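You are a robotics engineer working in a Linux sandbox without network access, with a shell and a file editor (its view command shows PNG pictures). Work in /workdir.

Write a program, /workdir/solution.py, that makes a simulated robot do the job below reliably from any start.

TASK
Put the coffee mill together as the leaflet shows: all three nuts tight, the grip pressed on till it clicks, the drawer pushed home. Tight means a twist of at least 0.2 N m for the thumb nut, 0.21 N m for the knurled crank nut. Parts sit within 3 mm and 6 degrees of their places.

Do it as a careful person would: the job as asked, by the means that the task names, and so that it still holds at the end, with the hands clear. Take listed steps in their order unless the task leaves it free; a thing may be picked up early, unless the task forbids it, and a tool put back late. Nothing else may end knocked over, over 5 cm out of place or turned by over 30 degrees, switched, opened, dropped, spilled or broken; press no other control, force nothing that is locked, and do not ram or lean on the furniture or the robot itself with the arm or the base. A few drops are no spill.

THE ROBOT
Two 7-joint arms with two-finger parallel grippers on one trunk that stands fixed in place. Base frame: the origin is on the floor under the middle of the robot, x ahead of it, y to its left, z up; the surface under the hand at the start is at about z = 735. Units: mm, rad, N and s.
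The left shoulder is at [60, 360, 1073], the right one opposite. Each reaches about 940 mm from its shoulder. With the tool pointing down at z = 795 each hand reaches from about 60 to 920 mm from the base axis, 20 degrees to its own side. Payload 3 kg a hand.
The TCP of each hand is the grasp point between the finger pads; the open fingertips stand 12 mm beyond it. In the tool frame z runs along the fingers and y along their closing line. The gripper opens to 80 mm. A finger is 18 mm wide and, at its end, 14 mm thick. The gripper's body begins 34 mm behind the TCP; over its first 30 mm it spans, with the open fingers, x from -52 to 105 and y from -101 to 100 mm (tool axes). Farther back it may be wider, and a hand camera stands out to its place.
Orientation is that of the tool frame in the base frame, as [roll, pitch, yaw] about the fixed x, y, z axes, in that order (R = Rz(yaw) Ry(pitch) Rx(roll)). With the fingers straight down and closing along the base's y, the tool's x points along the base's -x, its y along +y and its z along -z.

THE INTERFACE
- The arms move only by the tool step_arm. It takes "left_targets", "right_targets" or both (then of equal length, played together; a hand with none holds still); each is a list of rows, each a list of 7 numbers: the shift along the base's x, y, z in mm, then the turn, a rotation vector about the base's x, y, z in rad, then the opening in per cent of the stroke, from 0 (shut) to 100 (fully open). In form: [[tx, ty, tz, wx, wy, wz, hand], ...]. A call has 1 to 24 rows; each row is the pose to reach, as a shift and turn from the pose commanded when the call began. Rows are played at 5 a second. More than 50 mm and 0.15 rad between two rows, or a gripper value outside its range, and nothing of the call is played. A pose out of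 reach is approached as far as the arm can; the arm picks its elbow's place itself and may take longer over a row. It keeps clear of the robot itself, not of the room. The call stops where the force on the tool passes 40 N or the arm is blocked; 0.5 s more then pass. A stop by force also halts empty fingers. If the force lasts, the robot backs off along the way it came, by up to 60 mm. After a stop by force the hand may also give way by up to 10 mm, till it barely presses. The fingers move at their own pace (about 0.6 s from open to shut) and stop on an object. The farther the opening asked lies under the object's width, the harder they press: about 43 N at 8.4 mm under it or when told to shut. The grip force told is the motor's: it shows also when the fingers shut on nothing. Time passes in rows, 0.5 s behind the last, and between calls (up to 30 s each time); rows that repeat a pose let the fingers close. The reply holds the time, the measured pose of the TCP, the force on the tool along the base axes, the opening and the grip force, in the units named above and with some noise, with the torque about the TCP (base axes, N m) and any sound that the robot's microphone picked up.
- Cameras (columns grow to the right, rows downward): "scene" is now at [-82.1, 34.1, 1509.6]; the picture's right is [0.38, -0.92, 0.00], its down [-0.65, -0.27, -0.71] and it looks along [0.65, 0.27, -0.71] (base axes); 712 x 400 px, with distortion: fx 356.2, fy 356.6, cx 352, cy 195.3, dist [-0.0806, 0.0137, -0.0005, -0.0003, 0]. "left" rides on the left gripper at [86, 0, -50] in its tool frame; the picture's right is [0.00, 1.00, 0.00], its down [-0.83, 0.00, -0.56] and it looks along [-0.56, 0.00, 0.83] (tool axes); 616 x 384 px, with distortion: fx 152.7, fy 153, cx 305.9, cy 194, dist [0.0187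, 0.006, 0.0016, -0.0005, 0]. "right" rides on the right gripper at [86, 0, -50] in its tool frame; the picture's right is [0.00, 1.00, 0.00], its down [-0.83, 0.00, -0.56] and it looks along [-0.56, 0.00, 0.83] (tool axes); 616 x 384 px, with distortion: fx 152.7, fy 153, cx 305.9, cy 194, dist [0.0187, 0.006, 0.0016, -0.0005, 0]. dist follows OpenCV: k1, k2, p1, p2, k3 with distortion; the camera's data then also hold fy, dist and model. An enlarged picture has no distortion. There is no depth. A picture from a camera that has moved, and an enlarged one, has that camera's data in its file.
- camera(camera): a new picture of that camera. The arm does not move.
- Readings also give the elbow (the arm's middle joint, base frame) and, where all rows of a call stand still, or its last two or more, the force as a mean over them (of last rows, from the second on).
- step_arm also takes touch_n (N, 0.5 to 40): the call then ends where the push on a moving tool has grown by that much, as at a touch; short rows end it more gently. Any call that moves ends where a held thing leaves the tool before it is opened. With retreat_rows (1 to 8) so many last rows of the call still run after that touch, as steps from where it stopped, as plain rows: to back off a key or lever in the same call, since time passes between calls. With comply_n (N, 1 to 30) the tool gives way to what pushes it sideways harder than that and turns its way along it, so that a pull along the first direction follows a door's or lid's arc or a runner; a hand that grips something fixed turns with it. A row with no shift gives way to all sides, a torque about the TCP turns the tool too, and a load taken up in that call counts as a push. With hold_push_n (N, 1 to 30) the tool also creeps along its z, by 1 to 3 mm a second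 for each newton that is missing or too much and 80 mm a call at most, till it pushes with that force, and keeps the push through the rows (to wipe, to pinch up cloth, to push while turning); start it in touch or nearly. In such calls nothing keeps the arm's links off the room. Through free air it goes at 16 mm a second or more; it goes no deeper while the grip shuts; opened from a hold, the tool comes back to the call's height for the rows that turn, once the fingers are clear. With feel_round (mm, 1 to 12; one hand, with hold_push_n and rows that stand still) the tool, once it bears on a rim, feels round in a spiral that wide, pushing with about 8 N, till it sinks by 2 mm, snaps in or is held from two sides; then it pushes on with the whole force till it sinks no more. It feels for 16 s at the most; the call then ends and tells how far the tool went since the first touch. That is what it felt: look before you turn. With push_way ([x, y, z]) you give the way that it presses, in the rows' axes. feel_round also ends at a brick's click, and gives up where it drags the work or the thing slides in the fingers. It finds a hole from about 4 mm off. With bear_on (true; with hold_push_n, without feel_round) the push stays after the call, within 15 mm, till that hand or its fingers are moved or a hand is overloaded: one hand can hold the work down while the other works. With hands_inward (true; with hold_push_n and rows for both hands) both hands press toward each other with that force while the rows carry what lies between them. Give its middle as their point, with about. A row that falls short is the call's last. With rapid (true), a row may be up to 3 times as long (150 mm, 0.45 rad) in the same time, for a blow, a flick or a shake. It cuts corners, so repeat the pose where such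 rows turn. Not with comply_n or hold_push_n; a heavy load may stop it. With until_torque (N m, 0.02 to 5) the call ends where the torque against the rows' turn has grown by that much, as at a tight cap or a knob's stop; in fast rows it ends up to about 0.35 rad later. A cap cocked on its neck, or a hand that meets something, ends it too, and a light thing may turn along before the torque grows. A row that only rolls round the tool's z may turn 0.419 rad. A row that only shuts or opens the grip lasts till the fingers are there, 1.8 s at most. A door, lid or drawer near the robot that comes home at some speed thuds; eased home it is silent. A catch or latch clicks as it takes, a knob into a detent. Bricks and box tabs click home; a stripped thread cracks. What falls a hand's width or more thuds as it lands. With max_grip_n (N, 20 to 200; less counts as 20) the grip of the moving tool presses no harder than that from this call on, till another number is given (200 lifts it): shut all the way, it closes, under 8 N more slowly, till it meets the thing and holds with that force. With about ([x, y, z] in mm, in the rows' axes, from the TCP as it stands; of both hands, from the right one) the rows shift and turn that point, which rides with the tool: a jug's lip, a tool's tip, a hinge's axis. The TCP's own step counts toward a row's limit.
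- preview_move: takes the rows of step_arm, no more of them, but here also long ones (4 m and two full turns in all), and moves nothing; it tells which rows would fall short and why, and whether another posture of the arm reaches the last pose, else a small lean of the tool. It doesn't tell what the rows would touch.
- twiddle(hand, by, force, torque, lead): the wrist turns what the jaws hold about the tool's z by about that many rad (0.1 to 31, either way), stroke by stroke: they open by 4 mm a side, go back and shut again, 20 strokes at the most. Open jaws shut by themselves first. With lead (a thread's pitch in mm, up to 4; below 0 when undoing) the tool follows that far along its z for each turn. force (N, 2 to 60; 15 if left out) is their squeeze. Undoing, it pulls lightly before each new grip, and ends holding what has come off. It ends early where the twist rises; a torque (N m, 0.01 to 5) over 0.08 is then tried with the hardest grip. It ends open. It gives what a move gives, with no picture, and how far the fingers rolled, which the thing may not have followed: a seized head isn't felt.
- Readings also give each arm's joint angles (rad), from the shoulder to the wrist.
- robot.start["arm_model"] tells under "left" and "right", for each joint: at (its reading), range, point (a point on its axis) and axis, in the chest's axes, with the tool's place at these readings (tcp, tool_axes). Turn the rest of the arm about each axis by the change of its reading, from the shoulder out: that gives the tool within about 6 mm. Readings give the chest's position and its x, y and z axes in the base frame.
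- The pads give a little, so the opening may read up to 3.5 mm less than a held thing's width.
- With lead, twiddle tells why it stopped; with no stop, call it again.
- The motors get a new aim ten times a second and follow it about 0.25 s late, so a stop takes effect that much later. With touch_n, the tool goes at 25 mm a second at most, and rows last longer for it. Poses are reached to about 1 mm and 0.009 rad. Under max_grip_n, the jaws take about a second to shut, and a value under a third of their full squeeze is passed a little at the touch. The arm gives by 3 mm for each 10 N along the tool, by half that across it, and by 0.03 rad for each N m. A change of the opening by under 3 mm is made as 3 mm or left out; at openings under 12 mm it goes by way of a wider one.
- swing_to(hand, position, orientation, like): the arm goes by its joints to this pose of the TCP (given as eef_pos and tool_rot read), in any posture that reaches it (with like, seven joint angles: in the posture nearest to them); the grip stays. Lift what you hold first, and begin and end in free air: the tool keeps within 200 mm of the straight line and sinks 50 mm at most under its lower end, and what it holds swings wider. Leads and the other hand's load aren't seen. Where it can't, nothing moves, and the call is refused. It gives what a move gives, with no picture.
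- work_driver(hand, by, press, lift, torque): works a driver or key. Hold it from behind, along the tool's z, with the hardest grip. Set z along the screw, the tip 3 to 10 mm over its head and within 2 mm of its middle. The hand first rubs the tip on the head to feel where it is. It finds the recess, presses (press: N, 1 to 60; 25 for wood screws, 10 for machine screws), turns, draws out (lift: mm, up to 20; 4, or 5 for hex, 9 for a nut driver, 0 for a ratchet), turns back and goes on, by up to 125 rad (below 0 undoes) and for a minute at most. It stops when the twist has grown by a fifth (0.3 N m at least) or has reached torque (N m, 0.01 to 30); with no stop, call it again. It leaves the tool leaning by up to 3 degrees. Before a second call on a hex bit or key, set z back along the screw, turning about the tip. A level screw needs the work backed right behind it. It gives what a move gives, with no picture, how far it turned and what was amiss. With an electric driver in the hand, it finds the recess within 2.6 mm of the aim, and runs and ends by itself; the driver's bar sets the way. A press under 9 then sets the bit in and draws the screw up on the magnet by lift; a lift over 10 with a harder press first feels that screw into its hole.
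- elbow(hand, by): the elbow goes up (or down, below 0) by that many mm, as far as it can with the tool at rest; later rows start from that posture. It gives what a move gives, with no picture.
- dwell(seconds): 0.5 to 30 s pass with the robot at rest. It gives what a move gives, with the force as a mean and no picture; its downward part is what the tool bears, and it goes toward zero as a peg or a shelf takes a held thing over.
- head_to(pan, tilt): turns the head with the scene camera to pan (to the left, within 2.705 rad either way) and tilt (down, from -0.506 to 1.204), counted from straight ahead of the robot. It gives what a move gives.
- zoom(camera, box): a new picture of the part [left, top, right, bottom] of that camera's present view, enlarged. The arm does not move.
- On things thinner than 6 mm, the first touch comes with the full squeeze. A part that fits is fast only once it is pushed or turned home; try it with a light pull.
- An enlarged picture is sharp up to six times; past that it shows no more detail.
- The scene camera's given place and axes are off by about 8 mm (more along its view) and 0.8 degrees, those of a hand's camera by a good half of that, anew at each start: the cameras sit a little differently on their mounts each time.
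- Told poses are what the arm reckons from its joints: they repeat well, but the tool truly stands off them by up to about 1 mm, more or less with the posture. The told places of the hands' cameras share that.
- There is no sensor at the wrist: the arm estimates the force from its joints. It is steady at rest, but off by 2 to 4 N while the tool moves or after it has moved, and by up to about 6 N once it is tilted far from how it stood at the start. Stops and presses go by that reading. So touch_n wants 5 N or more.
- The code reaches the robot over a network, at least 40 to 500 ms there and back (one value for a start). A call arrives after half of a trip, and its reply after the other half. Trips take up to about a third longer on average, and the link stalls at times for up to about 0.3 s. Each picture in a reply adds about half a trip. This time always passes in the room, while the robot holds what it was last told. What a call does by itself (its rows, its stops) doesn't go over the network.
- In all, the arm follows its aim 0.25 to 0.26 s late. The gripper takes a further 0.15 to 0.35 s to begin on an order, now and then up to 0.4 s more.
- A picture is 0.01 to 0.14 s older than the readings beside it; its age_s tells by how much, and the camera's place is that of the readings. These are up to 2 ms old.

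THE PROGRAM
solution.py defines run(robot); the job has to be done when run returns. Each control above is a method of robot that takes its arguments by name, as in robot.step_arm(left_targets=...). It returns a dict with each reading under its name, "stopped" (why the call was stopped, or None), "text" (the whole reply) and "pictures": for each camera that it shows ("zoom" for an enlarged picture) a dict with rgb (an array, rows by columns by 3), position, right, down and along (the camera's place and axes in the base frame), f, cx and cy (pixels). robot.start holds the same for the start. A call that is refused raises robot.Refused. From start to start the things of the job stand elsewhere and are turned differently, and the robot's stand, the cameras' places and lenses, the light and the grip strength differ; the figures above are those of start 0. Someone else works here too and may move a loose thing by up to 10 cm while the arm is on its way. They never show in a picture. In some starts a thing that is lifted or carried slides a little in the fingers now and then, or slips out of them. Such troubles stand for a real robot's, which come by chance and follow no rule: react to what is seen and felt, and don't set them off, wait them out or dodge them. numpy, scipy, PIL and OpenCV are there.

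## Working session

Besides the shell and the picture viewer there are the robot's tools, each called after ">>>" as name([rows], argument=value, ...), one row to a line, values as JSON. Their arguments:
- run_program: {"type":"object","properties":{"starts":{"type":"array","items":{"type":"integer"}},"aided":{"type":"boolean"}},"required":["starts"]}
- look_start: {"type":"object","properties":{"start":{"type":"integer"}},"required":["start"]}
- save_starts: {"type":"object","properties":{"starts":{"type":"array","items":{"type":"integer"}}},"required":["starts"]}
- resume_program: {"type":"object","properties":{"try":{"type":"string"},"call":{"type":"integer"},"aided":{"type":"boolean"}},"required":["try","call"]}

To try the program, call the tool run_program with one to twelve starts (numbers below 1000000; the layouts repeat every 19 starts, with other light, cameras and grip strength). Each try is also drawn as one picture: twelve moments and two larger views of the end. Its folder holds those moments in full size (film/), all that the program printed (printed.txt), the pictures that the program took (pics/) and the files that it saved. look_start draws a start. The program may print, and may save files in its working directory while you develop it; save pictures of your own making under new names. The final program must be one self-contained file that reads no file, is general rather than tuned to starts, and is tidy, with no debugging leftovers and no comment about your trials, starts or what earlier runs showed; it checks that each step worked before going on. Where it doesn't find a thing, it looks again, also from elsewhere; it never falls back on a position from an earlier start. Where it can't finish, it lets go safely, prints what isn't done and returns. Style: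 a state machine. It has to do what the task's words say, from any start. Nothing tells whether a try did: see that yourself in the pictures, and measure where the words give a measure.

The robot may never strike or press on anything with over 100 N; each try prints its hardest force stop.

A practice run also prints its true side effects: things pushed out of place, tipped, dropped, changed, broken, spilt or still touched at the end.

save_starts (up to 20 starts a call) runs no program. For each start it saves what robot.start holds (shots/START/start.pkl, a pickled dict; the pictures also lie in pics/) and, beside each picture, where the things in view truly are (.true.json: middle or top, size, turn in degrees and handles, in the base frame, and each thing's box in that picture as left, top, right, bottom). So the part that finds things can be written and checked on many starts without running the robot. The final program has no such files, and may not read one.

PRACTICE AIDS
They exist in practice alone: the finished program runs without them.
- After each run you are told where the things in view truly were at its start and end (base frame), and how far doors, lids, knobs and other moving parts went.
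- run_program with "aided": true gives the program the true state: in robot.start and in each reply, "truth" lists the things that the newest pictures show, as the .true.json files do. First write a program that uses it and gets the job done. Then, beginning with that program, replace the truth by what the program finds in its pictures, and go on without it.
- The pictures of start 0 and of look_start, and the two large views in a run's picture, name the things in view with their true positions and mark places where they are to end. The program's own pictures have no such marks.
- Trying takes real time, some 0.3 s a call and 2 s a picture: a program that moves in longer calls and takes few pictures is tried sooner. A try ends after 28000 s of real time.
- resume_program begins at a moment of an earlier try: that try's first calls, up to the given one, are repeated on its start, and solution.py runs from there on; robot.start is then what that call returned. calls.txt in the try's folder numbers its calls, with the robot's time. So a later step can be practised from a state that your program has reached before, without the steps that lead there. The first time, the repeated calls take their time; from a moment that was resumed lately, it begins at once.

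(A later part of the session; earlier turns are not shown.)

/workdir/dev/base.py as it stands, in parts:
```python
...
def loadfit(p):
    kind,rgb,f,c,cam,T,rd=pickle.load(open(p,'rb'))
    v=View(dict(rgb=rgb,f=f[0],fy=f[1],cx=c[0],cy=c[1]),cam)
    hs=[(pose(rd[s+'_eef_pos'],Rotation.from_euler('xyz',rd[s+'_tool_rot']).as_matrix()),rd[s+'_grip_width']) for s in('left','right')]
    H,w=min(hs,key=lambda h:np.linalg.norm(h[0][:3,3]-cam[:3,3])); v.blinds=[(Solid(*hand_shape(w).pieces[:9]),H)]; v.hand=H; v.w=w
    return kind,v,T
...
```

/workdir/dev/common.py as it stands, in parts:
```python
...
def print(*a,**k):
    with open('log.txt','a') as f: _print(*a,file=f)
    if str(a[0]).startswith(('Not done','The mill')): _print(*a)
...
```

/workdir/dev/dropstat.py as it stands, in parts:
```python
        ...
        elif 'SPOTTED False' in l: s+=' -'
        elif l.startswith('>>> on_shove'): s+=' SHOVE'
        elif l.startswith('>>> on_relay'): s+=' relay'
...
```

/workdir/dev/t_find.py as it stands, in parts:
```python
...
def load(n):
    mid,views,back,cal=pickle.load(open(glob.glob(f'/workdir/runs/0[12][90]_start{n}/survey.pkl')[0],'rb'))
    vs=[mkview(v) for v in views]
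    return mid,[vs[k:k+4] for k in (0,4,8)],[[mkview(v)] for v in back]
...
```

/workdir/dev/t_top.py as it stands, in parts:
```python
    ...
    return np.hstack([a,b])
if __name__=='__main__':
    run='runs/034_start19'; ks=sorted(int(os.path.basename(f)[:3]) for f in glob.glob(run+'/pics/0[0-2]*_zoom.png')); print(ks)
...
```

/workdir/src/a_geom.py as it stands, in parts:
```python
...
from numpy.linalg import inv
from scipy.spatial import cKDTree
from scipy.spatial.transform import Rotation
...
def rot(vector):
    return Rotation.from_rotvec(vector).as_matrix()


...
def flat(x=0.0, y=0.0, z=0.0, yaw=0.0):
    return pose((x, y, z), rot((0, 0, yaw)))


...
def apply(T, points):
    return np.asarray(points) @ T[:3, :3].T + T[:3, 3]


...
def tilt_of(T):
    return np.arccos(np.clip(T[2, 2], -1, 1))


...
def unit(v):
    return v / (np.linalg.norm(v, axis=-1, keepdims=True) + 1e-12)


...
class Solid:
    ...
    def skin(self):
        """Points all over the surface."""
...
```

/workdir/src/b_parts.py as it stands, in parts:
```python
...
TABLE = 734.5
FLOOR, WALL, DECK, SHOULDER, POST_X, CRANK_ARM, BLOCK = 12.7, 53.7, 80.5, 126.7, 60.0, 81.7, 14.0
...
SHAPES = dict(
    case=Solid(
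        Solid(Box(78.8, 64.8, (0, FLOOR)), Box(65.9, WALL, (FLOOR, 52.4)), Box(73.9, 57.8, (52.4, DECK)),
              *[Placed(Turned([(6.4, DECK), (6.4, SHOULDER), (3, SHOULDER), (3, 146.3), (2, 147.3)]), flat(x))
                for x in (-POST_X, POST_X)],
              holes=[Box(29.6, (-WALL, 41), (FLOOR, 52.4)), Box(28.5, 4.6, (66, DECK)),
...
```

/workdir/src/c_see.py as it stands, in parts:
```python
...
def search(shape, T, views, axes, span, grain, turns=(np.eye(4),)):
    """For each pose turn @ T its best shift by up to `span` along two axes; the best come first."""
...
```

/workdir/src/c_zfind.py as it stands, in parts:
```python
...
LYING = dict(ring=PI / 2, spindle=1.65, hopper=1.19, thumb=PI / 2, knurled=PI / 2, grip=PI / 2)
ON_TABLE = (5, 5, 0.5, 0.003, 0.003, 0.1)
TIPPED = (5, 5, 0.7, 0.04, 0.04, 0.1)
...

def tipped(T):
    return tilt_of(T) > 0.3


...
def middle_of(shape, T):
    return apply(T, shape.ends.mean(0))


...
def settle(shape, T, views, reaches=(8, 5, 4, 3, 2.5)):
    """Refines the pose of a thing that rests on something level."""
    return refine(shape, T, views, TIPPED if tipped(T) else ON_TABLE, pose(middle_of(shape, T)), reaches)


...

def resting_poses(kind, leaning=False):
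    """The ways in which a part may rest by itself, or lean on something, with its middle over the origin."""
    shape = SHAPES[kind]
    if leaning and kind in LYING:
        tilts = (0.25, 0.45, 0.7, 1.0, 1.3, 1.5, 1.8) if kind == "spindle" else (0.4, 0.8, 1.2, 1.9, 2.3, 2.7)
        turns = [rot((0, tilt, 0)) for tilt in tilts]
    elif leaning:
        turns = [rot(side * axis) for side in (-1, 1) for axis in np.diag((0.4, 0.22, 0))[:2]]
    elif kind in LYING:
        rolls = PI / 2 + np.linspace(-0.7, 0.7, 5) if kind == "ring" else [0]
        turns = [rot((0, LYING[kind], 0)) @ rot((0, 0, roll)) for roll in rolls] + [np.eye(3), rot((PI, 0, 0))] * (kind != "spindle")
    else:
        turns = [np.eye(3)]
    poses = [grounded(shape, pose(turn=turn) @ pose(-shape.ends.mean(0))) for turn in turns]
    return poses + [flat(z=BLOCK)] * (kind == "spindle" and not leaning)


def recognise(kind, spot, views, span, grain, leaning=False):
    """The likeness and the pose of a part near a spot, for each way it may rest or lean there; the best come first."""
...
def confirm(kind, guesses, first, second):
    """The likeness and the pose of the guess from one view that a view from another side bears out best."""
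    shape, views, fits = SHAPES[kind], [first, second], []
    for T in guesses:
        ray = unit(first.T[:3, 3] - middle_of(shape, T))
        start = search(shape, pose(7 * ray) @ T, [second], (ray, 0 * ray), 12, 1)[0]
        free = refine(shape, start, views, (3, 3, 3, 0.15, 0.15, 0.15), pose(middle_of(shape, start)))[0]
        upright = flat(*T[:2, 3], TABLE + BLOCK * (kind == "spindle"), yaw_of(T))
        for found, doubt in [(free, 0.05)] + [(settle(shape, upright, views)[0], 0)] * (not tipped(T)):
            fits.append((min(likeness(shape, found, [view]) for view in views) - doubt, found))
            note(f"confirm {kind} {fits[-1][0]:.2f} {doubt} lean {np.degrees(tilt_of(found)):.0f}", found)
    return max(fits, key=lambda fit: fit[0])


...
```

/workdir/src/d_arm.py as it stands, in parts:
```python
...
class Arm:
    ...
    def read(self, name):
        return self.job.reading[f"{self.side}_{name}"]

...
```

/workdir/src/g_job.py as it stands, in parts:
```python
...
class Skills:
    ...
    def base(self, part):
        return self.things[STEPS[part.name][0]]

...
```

```bash
cd /workdir && cat dev/t_tip.py | head -50; for n in 9 10 14 15; do echo == $n; grep -B2 "on_shove" runs/040_start$n/log.txt | grep "SPOTTED\|on_shove" | sed -e 's/ \+/ /g' | paste - - | awk '{$1="";$2=""; print}' | sed -e 's/>>> on_shove//' -e 's/ t [0-9.]* w [A-Za-z0-9.]*//' | cut -c1-130; grep "FOUND case" runs/040_start$n/log.txt; done
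```

```text
exec(open('/workdir/dev/base.py').read())
ims=[]
def top(j,th):
    im=np.full((250,250,3),255,np.uint8); c=th.middle[:2]
    for t in j.things.values():
        for p in t.cloud:
            u=(p[:2]-c)*.6; col=(0,0,255) if t is th else (0,0,0) if p[2]>TABLE+45 else (160,160,160)
            cv2.circle(im,(int(125-u[1]),int(125-u[0])),1,col,-1)
    return im
rng=np.random.default_rng(1)
kinds=sys.argv[1].split(',')
for n in map(int,sys.argv[2:]):
    r=Fake(); r.start=pickle.load(open(f'/workdir/shots/{n}/start.pkl','rb')); j=setup(r,n)
    for name in STEPS:
        th=j.things[name]; T0=th.T
        if name in kinds:
            rests=resting_poses(th.kind)
            for rest in [rests[len(rests)//2 if th.kind=='ring' else 1]]:
                s=f'{n:2d} {name:8s} tilt {np.degrees(tilt_of(rest)):.0f}'; t0=time.time()
                for trial in range(4):
                    cloud=j.cloud(th)
                    for _ in range(200):
                        u=rng.uniform(0,1); p=T0[:2,3]*u+(1-u)*j.things['case'].T[:2,3]+rng.normal(0,30,2)
                        th.T=flat(*p,TABLE,rng.uniform(0,7))@rest
                        if cKDTree(cloud[:,:2]).query(th.cloud[:,:2])[0].min()>3 and inside_by(j.top,th.cloud).min()>5: break
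                    s+=' |'
                    for k in range(5):
                        p=j.make_plan(th); s+=f' {p.cost:.0f}'+(p.arm.side[0] if p.arm else '')
                        if not p.arm:
                            p=j.shove_plan(th)
                            if not p.arm: s+=' STUCK'; ims.append(top(j,th)); cv2.imwrite(f'/tmp/stuck{os.getpid()}.png',np.hstack(ims)); break
                            d=(p.goal[-1]-p.goal[0])[:2,3]; d-=11*unit(d); s+=f' shove{d.round()}'; th.T=flat(*d)@th.T; continue
                        if p.direct: break
                        s+=f'>{np.degrees(tilt_of(p.goal)):.0f}'
                        th.T=p.goal
                        if tilt_of(th.T)<0.5: th.T=grounded(th.shape,flat(*th.T[:3,3]),TABLE)
                print(s,f'{time.time()-t0:.0f}s',flush=True)
        th.T=j.base(th).T@STEPS[name][1]; th.on_mill=True
== 9
  [682.45 493.95 747.59] yaw -48.16 tilt [-3.97 94.71] [720.76 454.62 742.98]  spindle call 115
  [711.88 500.76 747.02] yaw -58.85 tilt [-13.55 93.38] [746.76 458.31 742.83]  spindle call 131
  [598.14 164.63 730.55] yaw 0.00 tilt [-0.05 -0.26] [598.1 164.63 738.05]  thumb1 call 399
  [568.55 83.39 730.85] yaw 0.09 tilt [ 0.28 -0.02] [568.55 83.35 738.35]  thumb1 call 414
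  [568.67 83.34 730.75] yaw -0.08 tilt [ 0.07 -0.18] [568.65 83.33 738.25]  thumb1 call 426
  [568.7 83.25 730.87] yaw -107.61 tilt [0.06 0.22] [568.68 83.23 738.37]  thumb1 call 436
  [568.38 83.4 730.31] yaw -133.18 tilt [-0.06 0.37] [568.35 83.36 737.81]  thumb1 call 446
  [568.78 83.26 731.03] yaw -0.30 tilt [ 0.11 -0.82] [568.67 83.24 738.53]  thumb2 call 487
  [594.29 208.65 730.4 ] yaw -0.24 tilt [ 0.22 -0.31] [594.25 208.62 737.9 ]  thumb2 call 523
   FOUND case [587.59 388.97 734.25] yaw 32.20 tilt [0.02 0.06] False
== 10
  [603.46 327.48 741.2 ] yaw -157.78 tilt [ 2.22 17.22] [599.56 326.44 754.09]  ring call 55
  [603.22 327.63 741.13] yaw -159.23 tilt [ 2.33 17.13] [599.31 326.73 754.02]  ring call 66
  [706.35 454.33 746.61] yaw -153.73 tilt [-1.84 94.14] [657.56 429.04 742.61]  spindle call 223
  [648.81 434.53 746.38] yaw -146.30 tilt [-10.85 94.07] [606.92 399.02 741.87]  spindle call 255
  [633.18 196.27 733.75] yaw 37.57 tilt [ 0. -0.01] [633.18 196.27 741.25]  thumb1 call 473
  [676.92 -3.54 729.62] yaw -144.51 tilt [0.61 1.37] [676.73 -3.58 737.11]  thumb2 call 602
  [648.59 -5.81 731.01] yaw -0.02 tilt [ 0.03 -0.06] [648.58 -5.81 738.51]  thumb2 call 619
   FOUND case [697.71 341.08 734.45] yaw -167.41 tilt [-0.06  0.03] False
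== 14
  [528.63 93.42 748.33] yaw -21.48 tilt [ 6.59 -21.52] [532.07 123.27 769.67]  drawer call 760
  [556.73 -15.92 735.15] yaw -0.01 tilt [-0. 0.] [556.73 -15.92 742.65]  drawer call 778
  [527.82 93.99 747.57] yaw -20.86 tilt [ 6.95 -17.55] [532.13 123.25 769.57]  drawer call 789
  [529.72 93.01 748.68] yaw -21.23 tilt [ 7.3 -23.65] [532.19 122.91 770.09]  drawer call 800
  [529.54 92.69 748.57] yaw -21.07 tilt [ 6.68 -23.67] [532.06 122.8 769.67]  drawer call 810
  [529.74 92.77 748.91] yaw -21.19 tilt [ 6.8 -23.65] [532.3 122.84 770.07]  drawer call 820
   FOUND case [614.04 409.12 734.28] yaw -2.18 tilt [0.04 0.05] False
== 15
  [642.2 484.49 746.71] yaw 29.05 tilt [ 3.61 93.55] [691.26 509.33 743.23]  spindle call 125
  [642.15 485.18 748.07] yaw 38.38 tilt [19.12 91.94] [691.29 509.82 744.31]  spindle call 140
  [503.63 351.51 734.53] yaw 97.47 tilt [ 0.03 -0.01] [503.63 351.51 739.73]  bridge call 366
  [581.25 318.72 734.48] yaw 103.00 tilt [-0.01 0.02] [581.25 318.72 739.68]  bridge call 384
  [800.06 655.08 739.13] yaw -92.68 tilt [-4.77 -3.34] [800.51 655.36 744.3 ]  bridge call 562
  [791.62 517.34 734.37] yaw 87.05 tilt [-0.01 -0. ] [791.62 517.34 739.57]  bridge call 627
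   FOUND case [668.53 395.12 734.92] yaw -177.01 tilt [0.05 0.06] False
```

```bash
cd /workdir && python3 - <<'E'
import pickle,glob,numpy as np
np.set_printoptions(precision=2,suppress=True)
seen=set()
for f in sorted(glob.glob('runs/041_start31/f*.pkl')):
    n=int(f.split('/f')[1][:3])
    if n//12 in seen or n<95 or n>200: continue
    seen.add(n//12)
    r=pickle.load(open(f,'rb'))[-1]
    print(n,np.array(r['right_joint angles']),r['right_eef_pos'],r['right_tool_rot'],r['right_elbow'])
st=pickle.load(open('shots/0/start.pkl','rb'))
print(st['arm_model']['right'].keys()); print(np.array(st['arm_model']['right']['range']));print(np.array(st['arm_model']['left']['range']))
E
grep -n "on_\|!" runs/041_start27/log.txt | sed -n 8,22p | cut -c1-170; grep "down\|seen" runs/041_start45/log.txt | head -100 | awk 'NR%9==1' | cut -c1-120
```

```text
95 [ 0.13 -0.98 -0.76  2.42 -0.61  1.55 -0.34] [270.1, -649.8, 1150.0] [3.142, 0.0, 3.142] [-160.0, -447.1, 1298.1]
99 [ 0.13 -0.98 -0.76  2.42 -0.61  1.55 -0.34] [270.0, -650.3, 1149.8] [3.142, 0.0, 3.142] [-160.0, -447.1, 1298.1]
109 [ 0.13 -0.98 -0.76  2.42 -0.61  1.55 -0.34] [269.9, -649.7, 1150.2] [3.142, 0.0, 3.142] [-160.0, -447.1, 1298.1]
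121 [ 0.13 -0.98 -0.76  2.42 -0.61  1.55 -0.34] [269.9, -649.7, 1150.2] [3.142, 0.0, 3.142] [-160.0, -446.1, 1298.0]
132 [ 2.83 -1.3  -2.04  1.26 -0.57  1.4  -1.78] [664.2, -51.8, 836.8] [3.049, 0.573, -0.735] [381.9, -387.0, 1122.0]
150 [ 2.75 -0.9  -1.83  1.44 -0.87  1.46 -0.12] [670.5, -44.4, 1054.6] [3.142, 0.002, -2.101] [332.0, -384.9, 1253.0]
166 [ 2.75 -0.92 -1.81  1.44 -0.89  1.46 -0.12] [669.2, -42.3, 1053.5] [3.14, 0.002, -2.091] [334.0, -385.9, 1249.0]
171 [ 2.81 -1.27 -1.79  1.43 -1.24  1.4  -0.53] [682.9, -16.1, 906.3] [-3.138, 0.004, -1.568] [377.0, -384.0, 1150.0]
181 [ 2.75 -0.94 -1.78  1.43 -0.92  1.49 -0.11] [669.1, -43.6, 1054.6] [3.14, 0.0, -2.092] [336.0, -388.0, 1245.0]
196 [ 2.75 -0.9  -1.82  1.44 -0.86  1.45 -0.12] [668.3, -43.0, 1054.0] [3.135, 0.002, -2.096] [332.0, -385.0, 1253.0]
dict_keys(['at', 'range', 'point', 'axis', 'slides', 'tcp', 'tool_axes'])
[[-2.86  2.86]
 [-1.73  1.73]
 [-2.86  2.86]
 [ 0.1   3.04]
 [-2.86  2.86]
 [-0.58  3.12]
 [-3.65  2.08]]
[[-2.86  2.86]
 [-1.73  1.73]
 [-2.86  2.86]
 [ 0.1   3.04]
 [-2.86  2.86]
 [-0.58  3.12]
 [-3.65  2.08]]
51:   ! 51 step_arm ["stopped in row 5 (left hand): TOUCH"]
53:   ! 53 step_arm ["stopped in row 5 (left hand): TOUCH"]
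55:   ! 55 step_arm ["stopped in row 5 (left hand): TOUCH"]
57:   ! 57 step_arm ["stopped in row 5 (left hand): TOUCH"]
59:   ! 59 step_arm ["stopped in row 4 (left hand): TOUCH"]
61:   ! 61 step_arm ["stopped in row 6 (left hand): TOUCH"]
63:   ! 63 step_arm ["stopped in row 4 (left hand): TOUCH"]
65:   ! 65 step_arm ["stopped in row 5 (left hand): TOUCH"]
67:   ! 67 step_arm ["stopped in row 4 (left hand): TOUCH"]
69:   ! 69 step_arm ["stopped in row 6 (left hand): TOUCH"]
71:   ! 71 step_arm ["stopped in row 4 (left hand): TOUCH"]
73:   ! 73 step_arm ["stopped in row 5 (left hand): TOUCH"]
89:   ! 80 step_arm ["stopped in row 6 (left hand): TOUCH"]
95:   ! 84 step_arm ['stopped in row 1 (left hand): the force on the tool passed its limit at 40 N (the readings are from after the stop); the commanded pose is now the m
96:>>> on_check ring t 126.3 w 51.0 call 85
   [43] down 0 [ 0.66 -0.03 13.27] yaw 0.03 tilt [-0.14  0.  ]
   [61] down 9 [-0.38 -0.   13.17] yaw -0.14 tilt [-0.05 -0.17]
   [82] down 5 [ 0.71  0.69 12.62] yaw -0.65 tilt [ 0.18 -0.08]
   [100] down 14 [-1.42 -0.91 12.52] yaw -1.05 tilt [0.25 0.41]
   [118] down 23 [ 0.68  0.79 12.32] yaw -1.74 tilt [-0.11  0.05]
   [139] down 6 [ 0.19  0.26 13.02] yaw 0.04 tilt [0.21 0.11]
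   [157] down 15 [ 0.34  0.76 12.72] yaw -0.19 tilt [-0.08 -0.17]
   [175] down 24 [ 0.37 -1.32 12.82] yaw 0.21 tilt [0.04 0.04]
   [193] down 2 [ 1.16  1.39 12.92] yaw -0.47 tilt [0.24 0.24]
   [211] down 11 [ 1.48 -0.05 12.62] yaw -0.87 tilt [-0.08 -0.17]
   [229] down 20 [-0.13  1.4  12.42] yaw -1.45 tilt [-0.08  0.24]
   [247] down 29 [ 1.92  0.98 12.32] yaw -1.96 tilt [ 0.09 -0.01]
```

```bash
cd /workdir && grep -h "unfolded" runs/04*/log.txt | sed -e 's/ \+/ /g' | cut -c1-150 | head -12; python3 - <<'E'
import pickle,glob,numpy as np
np.set_printoptions(precision=2,suppress=True)
for d in sorted(glob.glob('runs/041_start*')):
    J=[]
    for f in sorted(glob.glob(d+'/f[0-9]*.pkl'))[::2]:
        r=pickle.load(open(f,'rb'))[-1]; J.append(r['left_joint angles']+r['right_joint angles'])
    J=np.array(J); print(d[-7:],'L j1',J[:,0].min().round(1),J[:,0].max().round(1),'j3',abs(J[:,2]).max().round(1),'R j1',J[:,7].min().round(1),J[:,7].max().round(1),'j3',abs(J[:,9]).max().round(1), 'first',J[0,:3],J[0,7:10])
E
sed -n 84,100p runs/041_start27/log.txt | cut -c1-200
```

```text
 [163] unfolded [-2.48, 1.501, 2.307, 2.354, -0.955, 2.009, 0.044] [-0.353, -0.73, -0.461, 2.461, -0.309, 1.367, -0.641] [ 270.4 648.5 1149.8] yaw -76
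 [495] unfolded [-2.628, 1.34, 2.285, 2.372, -0.869, 1.857, -0.061] [-0.532, -0.675, -0.33, 2.464, -0.211, 1.335, -0.738] [ 269.9 -650.8 1148.4] yaw -
 [368] unfolded [-2.635, 1.328, 2.288, 2.375, -0.867, 1.847, -0.065] [-0.539, -0.677, -0.321, 2.468, -0.209, 1.328, -0.738] [ 270.9 650.4 1149.1] yaw 
 [373] unfolded [-2.466, 1.524, 2.311, 2.353, -0.967, 2.023, 0.049] [-0.349, -0.733, -0.471, 2.459, -0.311, 1.367, -0.649] [ 268.9 650.4 1150.1] yaw -
 [419] unfolded [1.48, 0.771, -2.592, 2.45, 0.387, 1.4, -1.314] [-0.871, -0.635, -0.061, 2.464, -0.031, 1.316, -0.908] [ 270.7 650.2 1150.1] yaw -136.
 [483] unfolded [-2.623, 1.346, 2.286, 2.372, -0.869, 1.862, -0.054] [-0.527, -0.681, -0.333, 2.464, -0.208, 1.337, -0.735] [ 270.4 649.5 1149.1] yaw 
 [713] unfolded [-2.648, 1.325, 2.288, 2.379, -0.859, 1.836, -0.075] [-0.529, -0.681, -0.332, 2.463, -0.208, 1.335, -0.742] [ 270.2 650.2 1149.9] yaw 
 [1149] unfolded [-2.555, 1.421, 2.295, 2.365, -0.918, 1.93, -0.005] [-1.51, -0.719, 0.445, 2.459, 0.295, 1.358, -1.223] [ 270.1 -650.7 1150.2] yaw -7
 [1205] unfolded [1.48, 0.775, -2.588, 2.452, 0.384, 1.4, -1.312] [-0.871, -0.642, -0.059, 2.47, -0.035, 1.316, -0.908] [ 269.8 648.9 1150.3] yaw -179
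 [641] unfolded [1.307, 0.864, -2.478, 2.443, 0.494, 1.454, -1.421] [-0.806, -0.648, -0.113, 2.473, -0.066, 1.311, -0.874] [ 269.4 649.3 1149.6] yaw 1
 [706] unfolded [1.485, 0.771, -2.592, 2.452, 0.379, 1.393, -1.311] [-0.871, -0.639, -0.061, 2.468, -0.037, 1.312, -0.913] [ 269.9 -650.6 1150.5] yaw 
 [816] unfolded [-2.642, 1.328, 2.286, 2.377, -0.859, 1.836, -0.066] [-0.534, -0.682, -0.326, 2.468, -0.204, 1.332, -0.738] [ 270.8 649.5 1149.5] yaw 
start27 L j1 -0.9 0.4 j3 0.7 R j1 -0.3 1.1 j3 0.8 first [-0.37  0.24 -0.25] [ 0.14 -0.98 -0.77]
start28 L j1 -0.6 0.4 j3 0.5 R j1 -0.5 0.6 j3 0.8 first [-0.46  0.44  0.01] [ 0.19 -1.03 -0.79]
start29 L j1 -0.5 0.3 j3 0.6 R j1 -0.3 0.8 j3 0.7 first [-0.14  0.28  0.19] [ 0.1  -0.95 -0.75]
start30 L j1 -0.5 0.4 j3 0.5 R j1 0.1 0.1 j3 0.7 first [-0.36  0.45 -0.15] [ 0.1  -0.95 -0.74]
start31 L j1 -0.9 1.2 j3 0.8 R j1 0.1 2.8 j3 2.1 first [-0.08  0.1  -0.08] [ 0.14 -0.99 -0.77]
start32 L j1 -0.8 0.3 j3 1.0 R j1 0.2 0.2 j3 0.8 first [-0.37  0.21  0.01] [ 0.18 -1.01 -0.78]
start33 L j1 -1.1 0.6 j3 1.1 R j1 0.2 0.2 j3 0.8 first [-0.38  0.32 -0.16] [ 0.17 -1.02 -0.78]
start34 L j1 -2.2 0.9 j3 2.3 R j1 0.0 0.9 j3 0.8 first [-0.01  0.56  0.16] [ 0.14 -0.98 -0.76]
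start35 L j1 -1.5 0.5 j3 1.3 R j1 -0.2 0.8 j3 0.8 first [-0.53  0.46 -0.16] [ 0.15 -0.99 -0.77]
start36 L j1 0.0 0.5 j3 0.8 R j1 -0.6 0.5 j3 0.5 first [ 0.03 -0.91 -0.71] [0.06 0.27 0.31]
start37 L j1 -0.6 0.8 j3 0.6 R j1 -0.3 0.7 j3 0.8 first [-0.04  0.76 -0.  ] [ 0.12 -0.97 -0.76]
start45 L j1 -0.9 0.4 j3 0.8 R j1 -0.4 1.1 j3 0.8 first [-0.72  0.8  -0.05] [ 0.21 -1.04 -0.79]
   [77] fit ring [481.03 440.5  819.  ] yaw -177.33 tilt [-0.69 -0.71] share 0.78 | moved [ 0. -0.  0.] yaw -0.01 tilt [-0. -0.]
   [77] fit ring [481.04 440.49 818.99] yaw -177.33 tilt [-0.69 -0.71] share 0.78 | moved [ 1.32 -1.36  0.92] yaw -0.02 tilt [0.02 0.04]
   [77] fit ring [480.3  441.06 818.28] yaw -176.76 tilt [-2.25 -2.45] share 0.57 | moved [-0.    0.14  0.23] yaw 0.54 tilt [0.96 0.67]
   [77] fit ring [481.04 440.49 818.99] yaw -177.34 tilt [-0.69 -0.71] share 0.78 | moved [ 1.92 -1.98  1.03] yaw -0.01 tilt [-2.44 -2.35]
   [78] fit x [482.66 439.5  734.35] yaw 2.18 tilt [-0.04  0.16] share 0.93 | moved [-0.13  0.18 -0.  ] yaw -0.17 tilt [ 0.   -0.02]
   ! 80 step_arm ["stopped in row 6 (left hand): TOUCH"]
   [80] down 0 [ 0.13  0.12 13.11] yaw -0.01 tilt [-0.05  0.26]
   [82] down 1 [-0.06  0.04  6.01] yaw 0.50 tilt [-0.01  0.13]
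   [83] fit ring [482.92 439.51 806.84] yaw -177.32 tilt [-0.02 -0.09] share 0.79 | moved [ 0.    0.01 -0.01] yaw -0.00 tilt [-0.05 -0.06]
   [83] fit ring [482.82 439.57 806.85] yaw -177.23 tilt [-0.11 -0.23] share 0.81 | moved [ 0.09 -0.05 -0.  ] yaw 0.08 tilt [-0.14 -0.2 ]
   [83] seen [-0.06  0.04  6.01] yaw 0.50 tilt [-0.01  0.13]
   ! 84 step_arm ['stopped in row 1 (left hand): the force on the tool passed its limit at 40 N (the readings are from after the stop); the commanded pose is now the measured one']
>>> on_check ring t 126.3 w 51.0 call 85
   [86] fit x [482.95 439.78 734.27] yaw 2.19 tilt [-0.03  0.16] share 0.84 | moved [ 0.31  0.27 -0.07] yaw 0.01 tilt [ 0.01 -0.01]
   [87] fit ring [483.03 439.8  800.53] yaw -177.69 tilt [-0.08  0.02] share 0.98 | moved [0.11 0.02 0.76] yaw -0.37 tilt [-0.11  0.18]
   [87] inspect ring 0.98 [ 0.11  0.02 -0.24] yaw 0.12 tilt [-0.11  0.18]
   TRUE [([483.0, 440.0, 814.0], -178.0, 0)] case [([483.0, 439.0, 808.0], 2.0, 0)] crank [([456.0, 57.0, 748.0], 82.0, 0)]
```

```bash
cd /workdir && grep -n "fit ring\|fit x\|PLAN\|on_\|TRUE" runs/041_start45/log.txt | head -48 | sed -e 's/ \+/ /g' | cut -c1-160; for n in 27 28 29 30 31 33 34 35 36 37; do echo -n "$n: "; awk '/>>> on_fit/{k=$3} /\] down/{c[k]++} END{for(i in c) printf "%s %d, ",i,c[i]; print ""}' runs/041_start$n/log.txt; done
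```

```text
1:>>> on_survey None t 0.0 w None call 0
27:>>> PLAN ring 4.3 left True [ 0. 0. 21.] yaw -45.00 tilt [0. 0.]
28:>>> on_fetch ring t 19.5 w 80.0 call 27
29: [30] fit ring [581.54 848.18 734.65] yaw 63.75 tilt [-0.02 -0.04] share 0.80 | moved [-0.23 0.26 0.17] yaw -0.09 tilt [-0.02 -0.03]
30: [32] fit ring [581.65 848.09 734.71] yaw 63.56 tilt [ 0.03 -0.03] share 0.84 | moved [-0.04 -0.14 0.06] yaw -0.18 tilt [0.05 0.01]
31: [32] fit ring [581.56 848.13 734.72] yaw 63.62 tilt [ 0.08 -0.02] share 0.81 | moved [-0. 0.1 0. ] yaw 0.06 tilt [0.04 0.01]
32: [35] fit ring [581.65 847.97 734.78] yaw 63.26 tilt [0.21 0.12] share 0.89 | moved [-0.1 -0.15 0.07] yaw -0.36 tilt [0.13 0.14]
33: [37] fit ring [580.74 847.64 764.42] yaw 63.27 tilt [0.2 0.11] share 0.79 | moved [-0.03 -0.01 0.03] yaw 0.01 tilt [-0.01 -0. ]
34: [37] fit ring [580.64 847.58 764.48] yaw 64.59 tilt [0.2 0.17] share 0.80 | moved [-0.13 0.06 0.09] yaw 1.32 tilt [-0.01 0.06]
35:>>> on_fit ring t 70.0 w 42.0 call 37
36: [40] fit ring [627.29 368. 819.91] yaw 4.70 tilt [ 0.4 -0.27] share 0.82 | moved [-0.04 -0.01 0.03] yaw -0.00 tilt [-0.01 -0.02]
37: [40] fit ring [627.27 368.02 819.94] yaw 4.68 tilt [ 0.4 -0.33] share 0.82 | moved [-0.06 0.02 0.06] yaw -0.02 tilt [-0.02 -0.08]
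38: [41] fit x [625.43 368.9 734.01] yaw 5.12 tilt [0.02 0.04] share 0.76 | moved [-0.9 1.16 -0.13] yaw 0.54 tilt [-0. 0.01]
63: [67] fit ring [623.87 369.72 816.37] yaw 4.89 tilt [ 0.09 -0.02] share 0.83 | moved [-0. -0.06 0.19] yaw 0.02 tilt [0.04 0.02]
64: [67] fit ring [623.67 369.94 816.52] yaw 5.20 tilt [0.3 0.05] share 0.87 | moved [-0.18 0.19 0.34] yaw 0.34 tilt [0.25 0.1 ]
66: [69] fit ring [623.9 369.8 819.67] yaw 4.89 tilt [ 0.08 -0.03] share 0.82 | moved [ 0.02 -0.07 0.19] yaw 0.02 tilt [0.03 0.02]
67: [69] fit ring [623.71 369.99 819.8 ] yaw 5.15 tilt [0.25 0.04] share 0.83 | moved [-0.15 0.13 0.32] yaw 0.28 tilt [0.21 0.09]
68: [70] fit x [625.47 369.52 734.27] yaw 5.12 tilt [0.03 0.03] share 0.84 | moved [0.1 0.61 0.26] yaw -0.00 tilt [ 0.01 -0. ]
119: [122] fit ring [623.61 370.16 815.24] yaw 6.71 tilt [-0.22 -0.15] share 0.76 | moved [ 0.08 -0.12 0.36] yaw 0.00 tilt [0.03 0.01]
120: [122] fit ring [623.18 370.47 815.53] yaw 7.34 tilt [-0.04 0.05] share 0.83 | moved [-0.31 0.23 0.65] yaw 0.64 tilt [0.2 0.21]
122: [124] fit ring [623.52 370.63 819.84] yaw 7.35 tilt [-0.13 -0.04] share 0.82 | moved [ 0. -0.01 0.01] yaw 0.00 tilt [-0.01 -0.01]
123: [124] fit ring [623.57 370.61 819.81] yaw 7.56 tilt [-0.13 -0.1 ] share 0.83 | moved [ 0.05 -0.04 -0.01] yaw 0.22 tilt [-0.01 -0.06]
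124: [125] fit x [625.51 369.36 734.21] yaw 5.29 tilt [0.04 0.05] share 0.87 | moved [ 0.02 -0.16 -0.06] yaw 0.18 tilt [0.01 0.01]
277: [279] fit ring [627.57 369.41 815.99] yaw 5.23 tilt [ 0.21 -0.03] share 0.31 | moved [0.05 0.03 0.06] yaw 0.01 tilt [0. 0.01]
278: [279] fit ring [627.17 369.8 817.14] yaw 6.90 tilt [0.78 0.07] share 0.80 | moved [-0.31 0.46 1.21] yaw 1.68 tilt [0.58 0.12]
281:>>> on_recover ring t 402.4 w 41.9 call 280
282:>>> on_relay ring t 405.4 w 41.9 call 281
283: [284] fit ring [ 559.18 -108.3 758.52] yaw -29.77 tilt [-0.34 -0.04] share 0.77 | moved [ 0.02 0.01 -0. ] yaw 0.01 tilt [0.02 0. ]
284: [284] fit ring [ 559.23 -108.34 758.5 ] yaw -29.07 tilt [-0.3 -0.09] share 0.79 | moved [ 0.08 0. -0.03] yaw 0.71 tilt [ 0.07 -0.05]
285:>>> PLAN ring 4.3 left True [ 0. 0. 21.] yaw -45.00 tilt [0. 0.]
286:>>> on_fetch ring t 421.7 w 55.9 call 288
287: [290] fit ring [ 560.78 -108.97 734.53] yaw -27.52 tilt [0.03 0.01] share 0.77 | moved [-0.16 -0.16 0. ] yaw 2.48 tilt [0.03 0.01]
288: [292] fit ring [ 560.42 -109.46 734.56] yaw -26.77 tilt [0.11 0.05] share 0.84 | moved [-0.55 0.28 0.03] yaw 0.75 tilt [0.08 0.04]
289: [292] fit ring [ 560.41 -109.38 734.61] yaw -26.76 tilt [0.16 0.08] share 0.55 | moved [-0.05 0.07 0.05] yaw 0.00 tilt [0.05 0.03]
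290: [295] fit ring [ 560.47 -109.6 734.76] yaw -26.58 tilt [0.08 0.03] share 0.88 | moved [ 0.15 -0.17 0.15] yaw 0.18 tilt [-0.07 -0.04]
291: [297] fit ring [ 560.49 -109.19 764.62] yaw -26.58 tilt [0.07 0.01] share 0.85 | moved [0.01 0.02 0.06] yaw -0.01 tilt [-0.01 -0.02]
292: [297] fit ring [ 560.46 -109.09 764.69] yaw -26.74 tilt [ 0.08 -0.02] share 0.86 | moved [-0.05 0.09 0.13] yaw -0.17 tilt [-0. -0.05]
293:>>> on_fit ring t 432.6 w 42.0 call 297
294: [300] fit ring [625.76 369.02 819.71] yaw 5.22 tilt [ 0.07 -0.08] share 0.85 | moved [0. 0.01 0.05] yaw -0.00 tilt [-0.02 -0.02]
295: [300] fit ring [625.73 369.03 819.75] yaw 5.10 tilt [ 0.03 -0.13] share 0.85 | moved [-0.02 0.03 0.08] yaw -0.12 tilt [-0.06 -0.08]
296: [301] fit x [625.48 369.84 734.18] yaw 5.48 tilt [0.06 0.05] share 0.83 | moved [ 0.01 0.48 -0.02] yaw 0.18 tilt [0.02 0.01]
305: [310] fit ring [626.41 369.24 806.63] yaw 5.34 tilt [-0.1 0.08] share 0.92 | moved [-0.01 0.01 0.06] yaw 0.00 tilt [0.02 0.01]
306: [310] fit ring [626.18 369.47 806.77] yaw 5.34 tilt [0.07 0.17] share 0.94 | moved [-0.22 0.26 0.21] yaw 0.00 tilt [0.19 0.09]
308:>>> on_check ring t 458.7 w 51.0 call 312
309: [313] fit x [625.63 370.23 734.04] yaw 5.29 tilt [0.08 0.05] share 0.86 | moved [ 0.18 0.37 -0.14] yaw -0.19 tilt [ 0.02 -0.01]
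310: [314] fit ring [626.24 370.13 800.49] yaw 4.97 tilt [0.16 0.01] share 0.97 | moved [ 0.55 -0.07 -1.05] yaw -0.36 tilt [ 0.09 -0.04]
312: TRUE [([626.0, 369.0, 814.0], -176.0, 0)] case [([626.0, 369.0, 808.0], 5.0, 0)] crank [([443.0, 137.0, 748.0], 84.0, 0)]
313:>>> PLAN spindle 0.0 left True [ 0. 0. 90.] yaw -60.00 tilt [0. 0.]
27: spindle 1, hopper 1, ring 18, thumb1 1, knurled 1, thumb2 1, crank 1, bridge 6, grip 2, 
28: spindle 1, hopper 1, ring 1, thumb1 1, knurled 1, thumb2 1, crank 1, bridge 6, grip 1, 
29: spindle 1, hopper 1, ring 1, thumb1 1, knurled 1, thumb2 1, crank 1, bridge 13, grip 1, 
30: spindle 1, ring 13, 
31: spindle 1, ring 2, 
33: spindle 1, hopper 1, ring 1, thumb1 1, bridge 1, 
34: spindle 1, hopper 1, ring 1, thumb1 1, knurled 1, thumb2 1, crank 3, bridge 1, grip 1, 
35: spindle 1, hopper 1, ring 2, thumb1 1, knurled 2, thumb2 7, crank 1, bridge 7, grip 1, 
36: spindle 1, hopper 1, ring 1, thumb1 1, knurled 2, thumb2 2, crank 1, bridge 2, grip 1, 
37: spindle 1, hopper 1, ring 1, thumb1 1, knurled 1, thumb2 1, crank 1, bridge 55, grip 2, 
```

```bash
cd /workdir && cat dev/base.py dev/t_lean.py dev/t_spot.py | cut -c1-260; sed -n 80,215p src/a_geom.py | grep -n "^class\|^def\|    def\|skin" ; grep -n "^class\|^def\|    def" src/c_see.py; sed -n '/^def search/,/^def best_fit/p' src/c_see.py
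```

```text
import sys,os
src=''.join(open(f'/workdir/src/{n}').read() for n in sorted(os.listdir('/workdir/src')) if n.endswith('.py'))
exec(compile(src,'src','exec'))
_r=refine
exec(compile(open('/workdir/dev/common.py').read(),'common','exec'))
refine=_r; print=_print
def draw(view,items,s=1.5,gap=7):
    im=cv2.resize(view.rgb[...,::-1],None,fx=s,fy=s,interpolation=cv2.INTER_CUBIC)
    for shape,T in items:
        E=view.outline(shape,T,gap/view.scale(T[:3,3]))
        for u in view.project(apply(T,E[:,:3])): cv2.circle(im,(int((u[0]+.5)*s*8-4),int((u[1]+.5)*s*8-4)),7,(255,0,255),-1,cv2.LINE_AA,3)
    return im
class Fake: pass
def fake_job(n):
    r=Fake(); r.start=pickle.load(open(f'/workdir/shots/{n}/start.pkl','rb')); j=Job(r); j.things=from_truth(all_truth(n))
    return j
def loadfit(p):
    kind,rgb,f,c,cam,T,rd=pickle.load(open(p,'rb'))
    v=View(dict(rgb=rgb,f=f[0],fy=f[1],cx=c[0],cy=c[1]),cam)
    hs=[(pose(rd[s+'_eef_pos'],Rotation.from_euler('xyz',rd[s+'_tool_rot']).as_matrix()),rd[s+'_grip_width']) for s in('left','right')]
    H,w=min(hs,key=lambda h:np.linalg.norm(h[0][:3,3]-cam[:3,3])); v.blinds=[(Solid(*hand_shape(w).pieces[:9]),H)]; v.hand=H; v.w=w
    return kind,v,T
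def mkview(v):
    w=View(dict(rgb=v[0],f=v[1][0],fy=v[1][1],cx=v[2][0],cy=v[2][1]),v[3]); w.blinds=[(Solid(*hand_shape(v[5]).pieces[:9]),v[4])]; return w
exec(open('/workdir/dev/base.py').read())
note=lambda *a:None
for p,spot in (('runs/039_start12/f480_thumb.pkl',(495,136)),('runs/039_start12/f356_thumb.pkl',(666,138)),('runs/039_start7/f052_ring.pkl',(729,190))):
    kind,v,T=loadfit(p); reach=np.linalg.norm(np.ptp(SHAPES[kind].ends,axis=0))/2
    for lean in (False,True):
        t0=time.time(); fits=recognise(kind,np.r_[spot,TABLE],[v],8+reach/2 if lean else 14,2 if lean else 1,lean)
        print(kind,lean,[(round(float(s),2),round(np.degrees(tilt_of(T))),middle_of(SHAPES[kind],T).round()) for s,T in fits[:3]],f'{time.time()-t0:.0f}s')
exec(open('/workdir/dev/base.py').read())
import glob
note=lambda *a:None
for p in sys.argv[1:]:
    d=os.path.dirname(p); n=int(os.path.basename(p)[4:-4]); name,around,top,Ts=pickle.load(open(p,'rb'))
    r=Fake(); r.start=pickle.load(open('/workdir/shots/0/start.pkl','rb')); j=Job(r); j.top=top
    j.things={k:Thing(k,T) for k,T in Ts.items()}; part=Thing(name,np.eye(4)); part.width=1
    views=[mkview(pickle.load(open(f'{d}/v{k:03d}.pkl','rb'))) for k in range(n-3,n+1)]
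    out=[]; j.identify=lambda arms,part,point,reach: out.append((point-(0,0,TABLE)).round()) or False
    t0=time.time(); j.spot_part(None,part,views,around,[]); print(p[-24:],name,around.round(),out,f'{time.time()-t0:.0f}s',flush=True)
4:def carry(T, edges):
8:class Box:
11:    def __init__(self, x, y, z):
14:    def distance(self, P):
18:    def edges(self, eye, gap):
28:class Turned:
31:    def __init__(self, corners, smooth=()):
36:    def distance(self, P):
42:    def edges(self, eye, gap):
63:class Placed:
66:    def __init__(self, solid, at):
71:    def distance(self, P):
74:    def edges(self, eye, gap):
78:def corners_of(solid):
82:def rod(radius, bottom, top):
86:class Solid:
89:    def __init__(self, *pieces, holes=()):
95:    def distance(self, P):
101:    def edges(self, eye, gap):
114:    def hides(self, P, eye):
123:    def outline(self, eye, gap):
128:    def skin(self):
5:class View:
8:    def __init__(self, picture, camera=None, blinds=()):
20:    def matrix(self):
23:    def project(self, P):
27:    def scale(self, point):
31:    def inside(self, pixels, margin=3):
34:    def across(self, edges):
40:    def outline(self, shape, T, gap):
49:    def unhidden(self):
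60:    def seek(self, pixels, normals, reach):
74:    def field(self, blur):
81:def edge_field(image, blur):
89:def doubled(normals):
93:def camera_pose(picture):
98:def sample(image, pixels, how=cv2.INTER_LINEAR):
103:def agreement(view, edges, shifts, blur):
109:def snap(outline, T, views, spread, reaches, pivot=None):
120:    def placed(change):
147:def refine(shape, T, views, spread, pivot=None, reaches=(8, 5, 4, 3, 2.5)):
148:    def outline(view, place):
153:def search(shape, T, views, axes, span, grain, turns=(np.eye(4),)):
169:def best_fit(shape, starts, views, spread, pivot=None):
173:def about(T, vector):
def search(shape, T, views, axes, span, grain, turns=(np.eye(4),)):
    """For each pose turn @ T its best shift by up to `span` along two axes; the best come first."""
    steps = np.arange(-span, span + grain / 2, grain)
    shifts = np.stack(np.meshgrid(steps, steps), -1).reshape(-1, 2) @ np.asarray(axes, float)
    found = []
    for turn in turns:
        place, total, count = turn @ T, np.zeros(len(shifts)), 0
        for view in views:
            E = carry(place, view.outline(shape, place, 2.5 * grain))
            if len(E):
                total += agreement(view, E, shifts, grain * view.scale(place[:3, 3]))
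                count += len(E)
        found.append((total.max() / (count + 5), pose(shifts[total.argmax()]) @ place))
    return [place for _, place in sorted(found, key=lambda pair: -pair[0])]


def best_fit(shape, starts, views, spread, pivot=None):
```

```bash
cd /workdir && python3 - <<'E'
s=open('src/a_geom.py').read()
s=s.replace("from scipy.spatial import cKDTree","from scipy.spatial import ConvexHull, cKDTree")
open('src/a_geom.py','w').write(s)
s=open('src/c_zfind.py').read()
s=s.replace("""ON_TABLE = (5""","""# The faces, by the ways they point, on which any other part may come to lie.
FACES = dict(bridge=((0, 1, 0),), crank=((0, 1, 0), (0, -1, 0), (0, 0, 1)), drawer=((1, 0, 0), (-1, 0, 0), (0, 1, 0), (0, 0, 1)))
ON_TABLE = (5""")
s=s.replace('''def resting_poses(kind, leaning=False):''','''def laid_on(shape, down):
    """The turn in which a thing comes to rest if it is set down with this direction of it pointing down."""
    planes = ConvexHull(shape.skin - shape.skin.mean(0)).equations
    for _ in range(20):
        down = planes[(planes[:, :3] @ down / -planes[:, 3]).argmax(), :3]
    return Rotation.from_rotvec(unit(np.cross(down, (1e-6, 0, -1))) * np.arccos(-down[2])).as_matrix()


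def resting_poses(kind, leaning=False):''')
s=s.replace("""        turns = [np.eye(3)]
    poses""","""        turns = [np.eye(3)] + [laid_on(shape, face) for face in FACES[kind]]
    poses""")
old=s[s.index("        upright = flat(*T[:2, 3], TABLE + BLOCK"):s.index("            fits.append((min(likeness")]
new='''        sunk = max(0, TABLE - 2 - apply(free, shape.skin)[:, 2].min())
        level = [flat(*middle_of(shape, free)[:2], TABLE, heading_of(free) - heading_of(rest)) @ rest
                 for rest in resting_poses(kind) if abs(rest[2, 2]) > 0.999 and abs(T[2, 2]) > 0.9]
        for found, doubt in [(free, 0.05 + sunk / 15)] + [(settle(shape, rest, views)[0], 0) for rest in level]:
'''
s=s.replace(old,new)
s=s.replace('''def tipped(T):''','''def heading_of(T):
    return np.arctan2(T[1, 0], T[0, 0])


def tipped(T):''')
s=s.replace("return Rotation.from_rotvec(unit(np.cross(down, (1e-6, 0, -1))) * np.arccos(-down[2])).as_matrix()","return rot(unit(np.cross(down, (1e-6, 0, -1))) * np.arccos(np.clip(-down[2], -1, 1)))")
open('src/c_zfind.py','w').write(s)
E
cat > dev/t_ident.py <<'E'
exec(open('/workdir/dev/base.py').read())
import glob,re,ast
note=lambda *a:None
def events(d):
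    truth=None; fs=sorted(glob.glob(d+'/f[0-9]*.pkl'),key=lambda p:int(re.search(r'/f(\d+)_',p)[1])); ns=[int(re.search(r'/f(\d+)_',p)[1]) for p in fs]
    for l in open(d+'/log.txt'):
        if 'SPOT ' in l and 'TRUE' in l: truth=ast.literal_eval(l.split('TRUE')[1].strip())
        m=re.search(r'CONFIRM \[(\d+)\] (\w+) ([-\d.]+) lean (\d+) \[(.*)\]',l)
        if m and int(m[1]) in ns:
            i=ns.index(int(m[1])); yield fs[i-1],fs[i],m[2],float(m[3]),int(m[4]),np.array(m[5].split(),float),truth
def ident(kind,first,second,point):
    shape=SHAPES[kind]; reach=np.linalg.norm(np.ptp(shape.ends,axis=0))/2; spot=np.r_[point[:2],TABLE]
    fits=recognise(kind,spot,[first],14,1)[:3]
    if all(s<0.65 for s,_ in fits): fits+=recognise(kind,spot,[first],8+reach/2,2,leaning=True)[:3]
    if max(s for s,_ in fits)<0.4: return 0,fits[0][1]
    return confirm(kind,[T for s,T in fits if s>0.3],first,second)
if __name__=='__main__':
  kinds=sys.argv[1].split(',')
  for d in sys.argv[2:]:
    last=None
    for a,b,kind,s0,l0,p,truth in events(d):
        if kind not in kinds or last is not None and np.linalg.norm(p-last)<4: continue
        last=p; t=min(truth or [([0,0,0],0,0)],key=lambda t:np.linalg.norm(p-t[0])); t0=time.time()
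        s,T=ident(kind,loadfit(a)[1],loadfit(b)[1],p); m=middle_of(SHAPES[kind],T)
        print(b[5:],f'old {s0:.2f}/{l0} new {s:.2f}/{np.degrees(tilt_of(T)):.0f} z{m[2]:.0f} true {t[2]} z{t[0][2]:.0f} off {np.linalg.norm((m-t[0])[:2]):.0f} {time.time()-t0:.0f}s',flush=True)
E
python3 - <<'E'
exec(open('/workdir/dev/base.py').read())
for k in FACES: print(k,[(round(np.degrees(tilt_of(T)),1),T[2,:3].round(2),middle_of(SHAPES[k],T).round(1)) for T in resting_poses(k)],SHAPES[k].skin.mean(0),len(SHAPES[k].skin))
E
(OMP_NUM_THREADS=1 python3 dev/t_ident.py thumb,knurled runs/040_start{9,12,14} runs/041_start33 > /tmp/a.txt &  OMP_NUM_THREADS=1 python3 dev/t_ident.py thumb,knurled runs/040_start{8,10,15} > /tmp/b.txt; wait); cat /tmp/a.txt /tmp/b.txt
```

```text
bridge [(np.float64(0.0), array([0., 0., 1.]), array([0. , 0. , 5.3])), (np.float64(90.0), array([ 0., -1.,  0.]), array([ 0. ,  0. , 10.8]))] [0.   0.08 5.01] 744
crank [(np.float64(0.0), array([0., 0., 1.]), array([ 0. ,  0. , 13.6])), (np.float64(90.4), array([-0.06, -1.  , -0.01]), array([0. , 0. , 9.3])), (np.float64(90.4), array([-0.05,  1.  , -0.01]), array([0. , 0. , 9.3])), (np.float64(170.3), array([ 0.17,  0.  , -0.99]), array([0. , 0. , 6.5]))] [39.47  0.06  6.11] 535
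drawer [(np.float64(0.0), array([0., 0., 1.]), array([ 0. ,  0. , 19.3])), (np.float64(90.0), array([-1.  , -0.05,  0.  ]), array([ 0. ,  0. , 31.1])), (np.float64(90.0), array([ 1.  , -0.05,  0.  ]), array([ 0. ,  0. , 31.1])), (np.float64(90.0), array([ 0., -1.,  0.]), array([ 0.,  0., 60.])), (np.float64(179.3), array([ 0.  , -0.01, -1.  ]), array([ 0. ,  0. , 18.9]))] [ 0.17 37.   17.52] 2679
040_start9/f399_thumb.pkl old 0.51/0 new 0.41/179 z742 true 0 z899 off 146 2s
040_start9/f414_thumb.pkl old 0.48/0 new 0.46/0 z739 true 0 z899 off 151 2s
040_start9/f523_thumb.pkl old 0.50/0 new 0.40/179 z742 true 180 z742 off 0 2s
040_start9/f540_thumb.pkl old 0.47/0 new 0.44/0 z739 true 180 z743 off 9 2s
040_start9/f703_knurled.pkl old 0.52/0 new 0.51/0 z744 true 180 z745 off 1 2s
040_start12/f396_thumb.pkl old 0.60/0 new 0.60/0 z742 true 0 z742 off 1 1s
040_start12/f440_thumb.pkl old 0.65/0 new 0.65/0 z742 true 0 z742 off 1 1s
040_start12/f463_thumb.pkl old 0.65/0 new 0.65/0 z742 true 0 z742 off 0 1s
040_start12/f556_knurled.pkl old 0.51/0 new 0.53/0 z744 true 0 z745 off 1 1s
040_start14/f365_thumb.pkl old 0.69/0 new 0.68/0 z742 true 0 z742 off 1 1s
040_start14/f412_thumb.pkl old 0.66/0 new 0.66/0 z742 true 0 z742 off 0 1s
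040_start14/f536_knurled.pkl old 0.55/0 new 0.55/0 z745 true 0 z745 off 56 1s
040_start14/f778_thumb.pkl old 0.68/0 new 0.68/0 z743 true 0 z742 off 0 1s
041_start33/f145_thumb.pkl old 0.59/0 new 0.59/0 z743 true 0 z742 off 1 1s
041_start33/f233_thumb.pkl old 0.46/0 new 0.44/179 z742 true 180 z742 off 1 2s
041_start33/f248_thumb.pkl old 0.47/1 new 0.45/180 z742 true 180 z742 off 1 2s
040_start8/f378_thumb.pkl old 0.67/0 new 0.68/0 z742 true 0 z742 off 0 1s
040_start8/f422_thumb.pkl old 0.60/0 new 0.60/0 z742 true 0 z742 off 0 1s
040_start8/f646_knurled.pkl old 0.49/0 new 0.50/0 z744 true 0 z745 off 1 1s
040_start10/f473_thumb.pkl old 0.59/0 new 0.60/0 z741 true 0 z742 off 2 2s
040_start10/f529_thumb.pkl old 0.59/0 new 0.59/0 z742 true 0 z742 off 2 2s
040_start10/f553_thumb.pkl old 0.70/0 new 0.63/0 z742 true 0 z742 off 2 2s
040_start10/f579_thumb.pkl old 0.57/0 new 0.56/0 z742 true 0 z742 off 2 2s
040_start10/f602_thumb.pkl old 0.55/1 new 0.43/178 z741 true 180 z742 off 1 2s
040_start10/f619_thumb.pkl old 0.48/0 new 0.52/0 z739 true 180 z742 off 1 2s
040_start10/f692_knurled.pkl old 0.62/1 new 0.62/1 z743 true 0 z745 off 1 1s
040_start15/f656_thumb.pkl old 0.59/0 new 0.60/0 z743 true 0 z742 off 1 2s
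040_start15/f718_thumb.pkl old 0.67/0 new 0.67/0 z743 true 0 z742 off 1 1s
040_start15/f998_knurled.pkl old 0.65/178 new 0.65/178 z749 true 180 z745 off 0 1s
040_start15/f1025_knurled.pkl old 0.55/0 new 0.55/0 z743 true 180 z745 off 0 1s
040_start15/f1053_knurled.pkl old 0.44/0 new 0.50/0 z744 true 180 z745 off 1 1s
```

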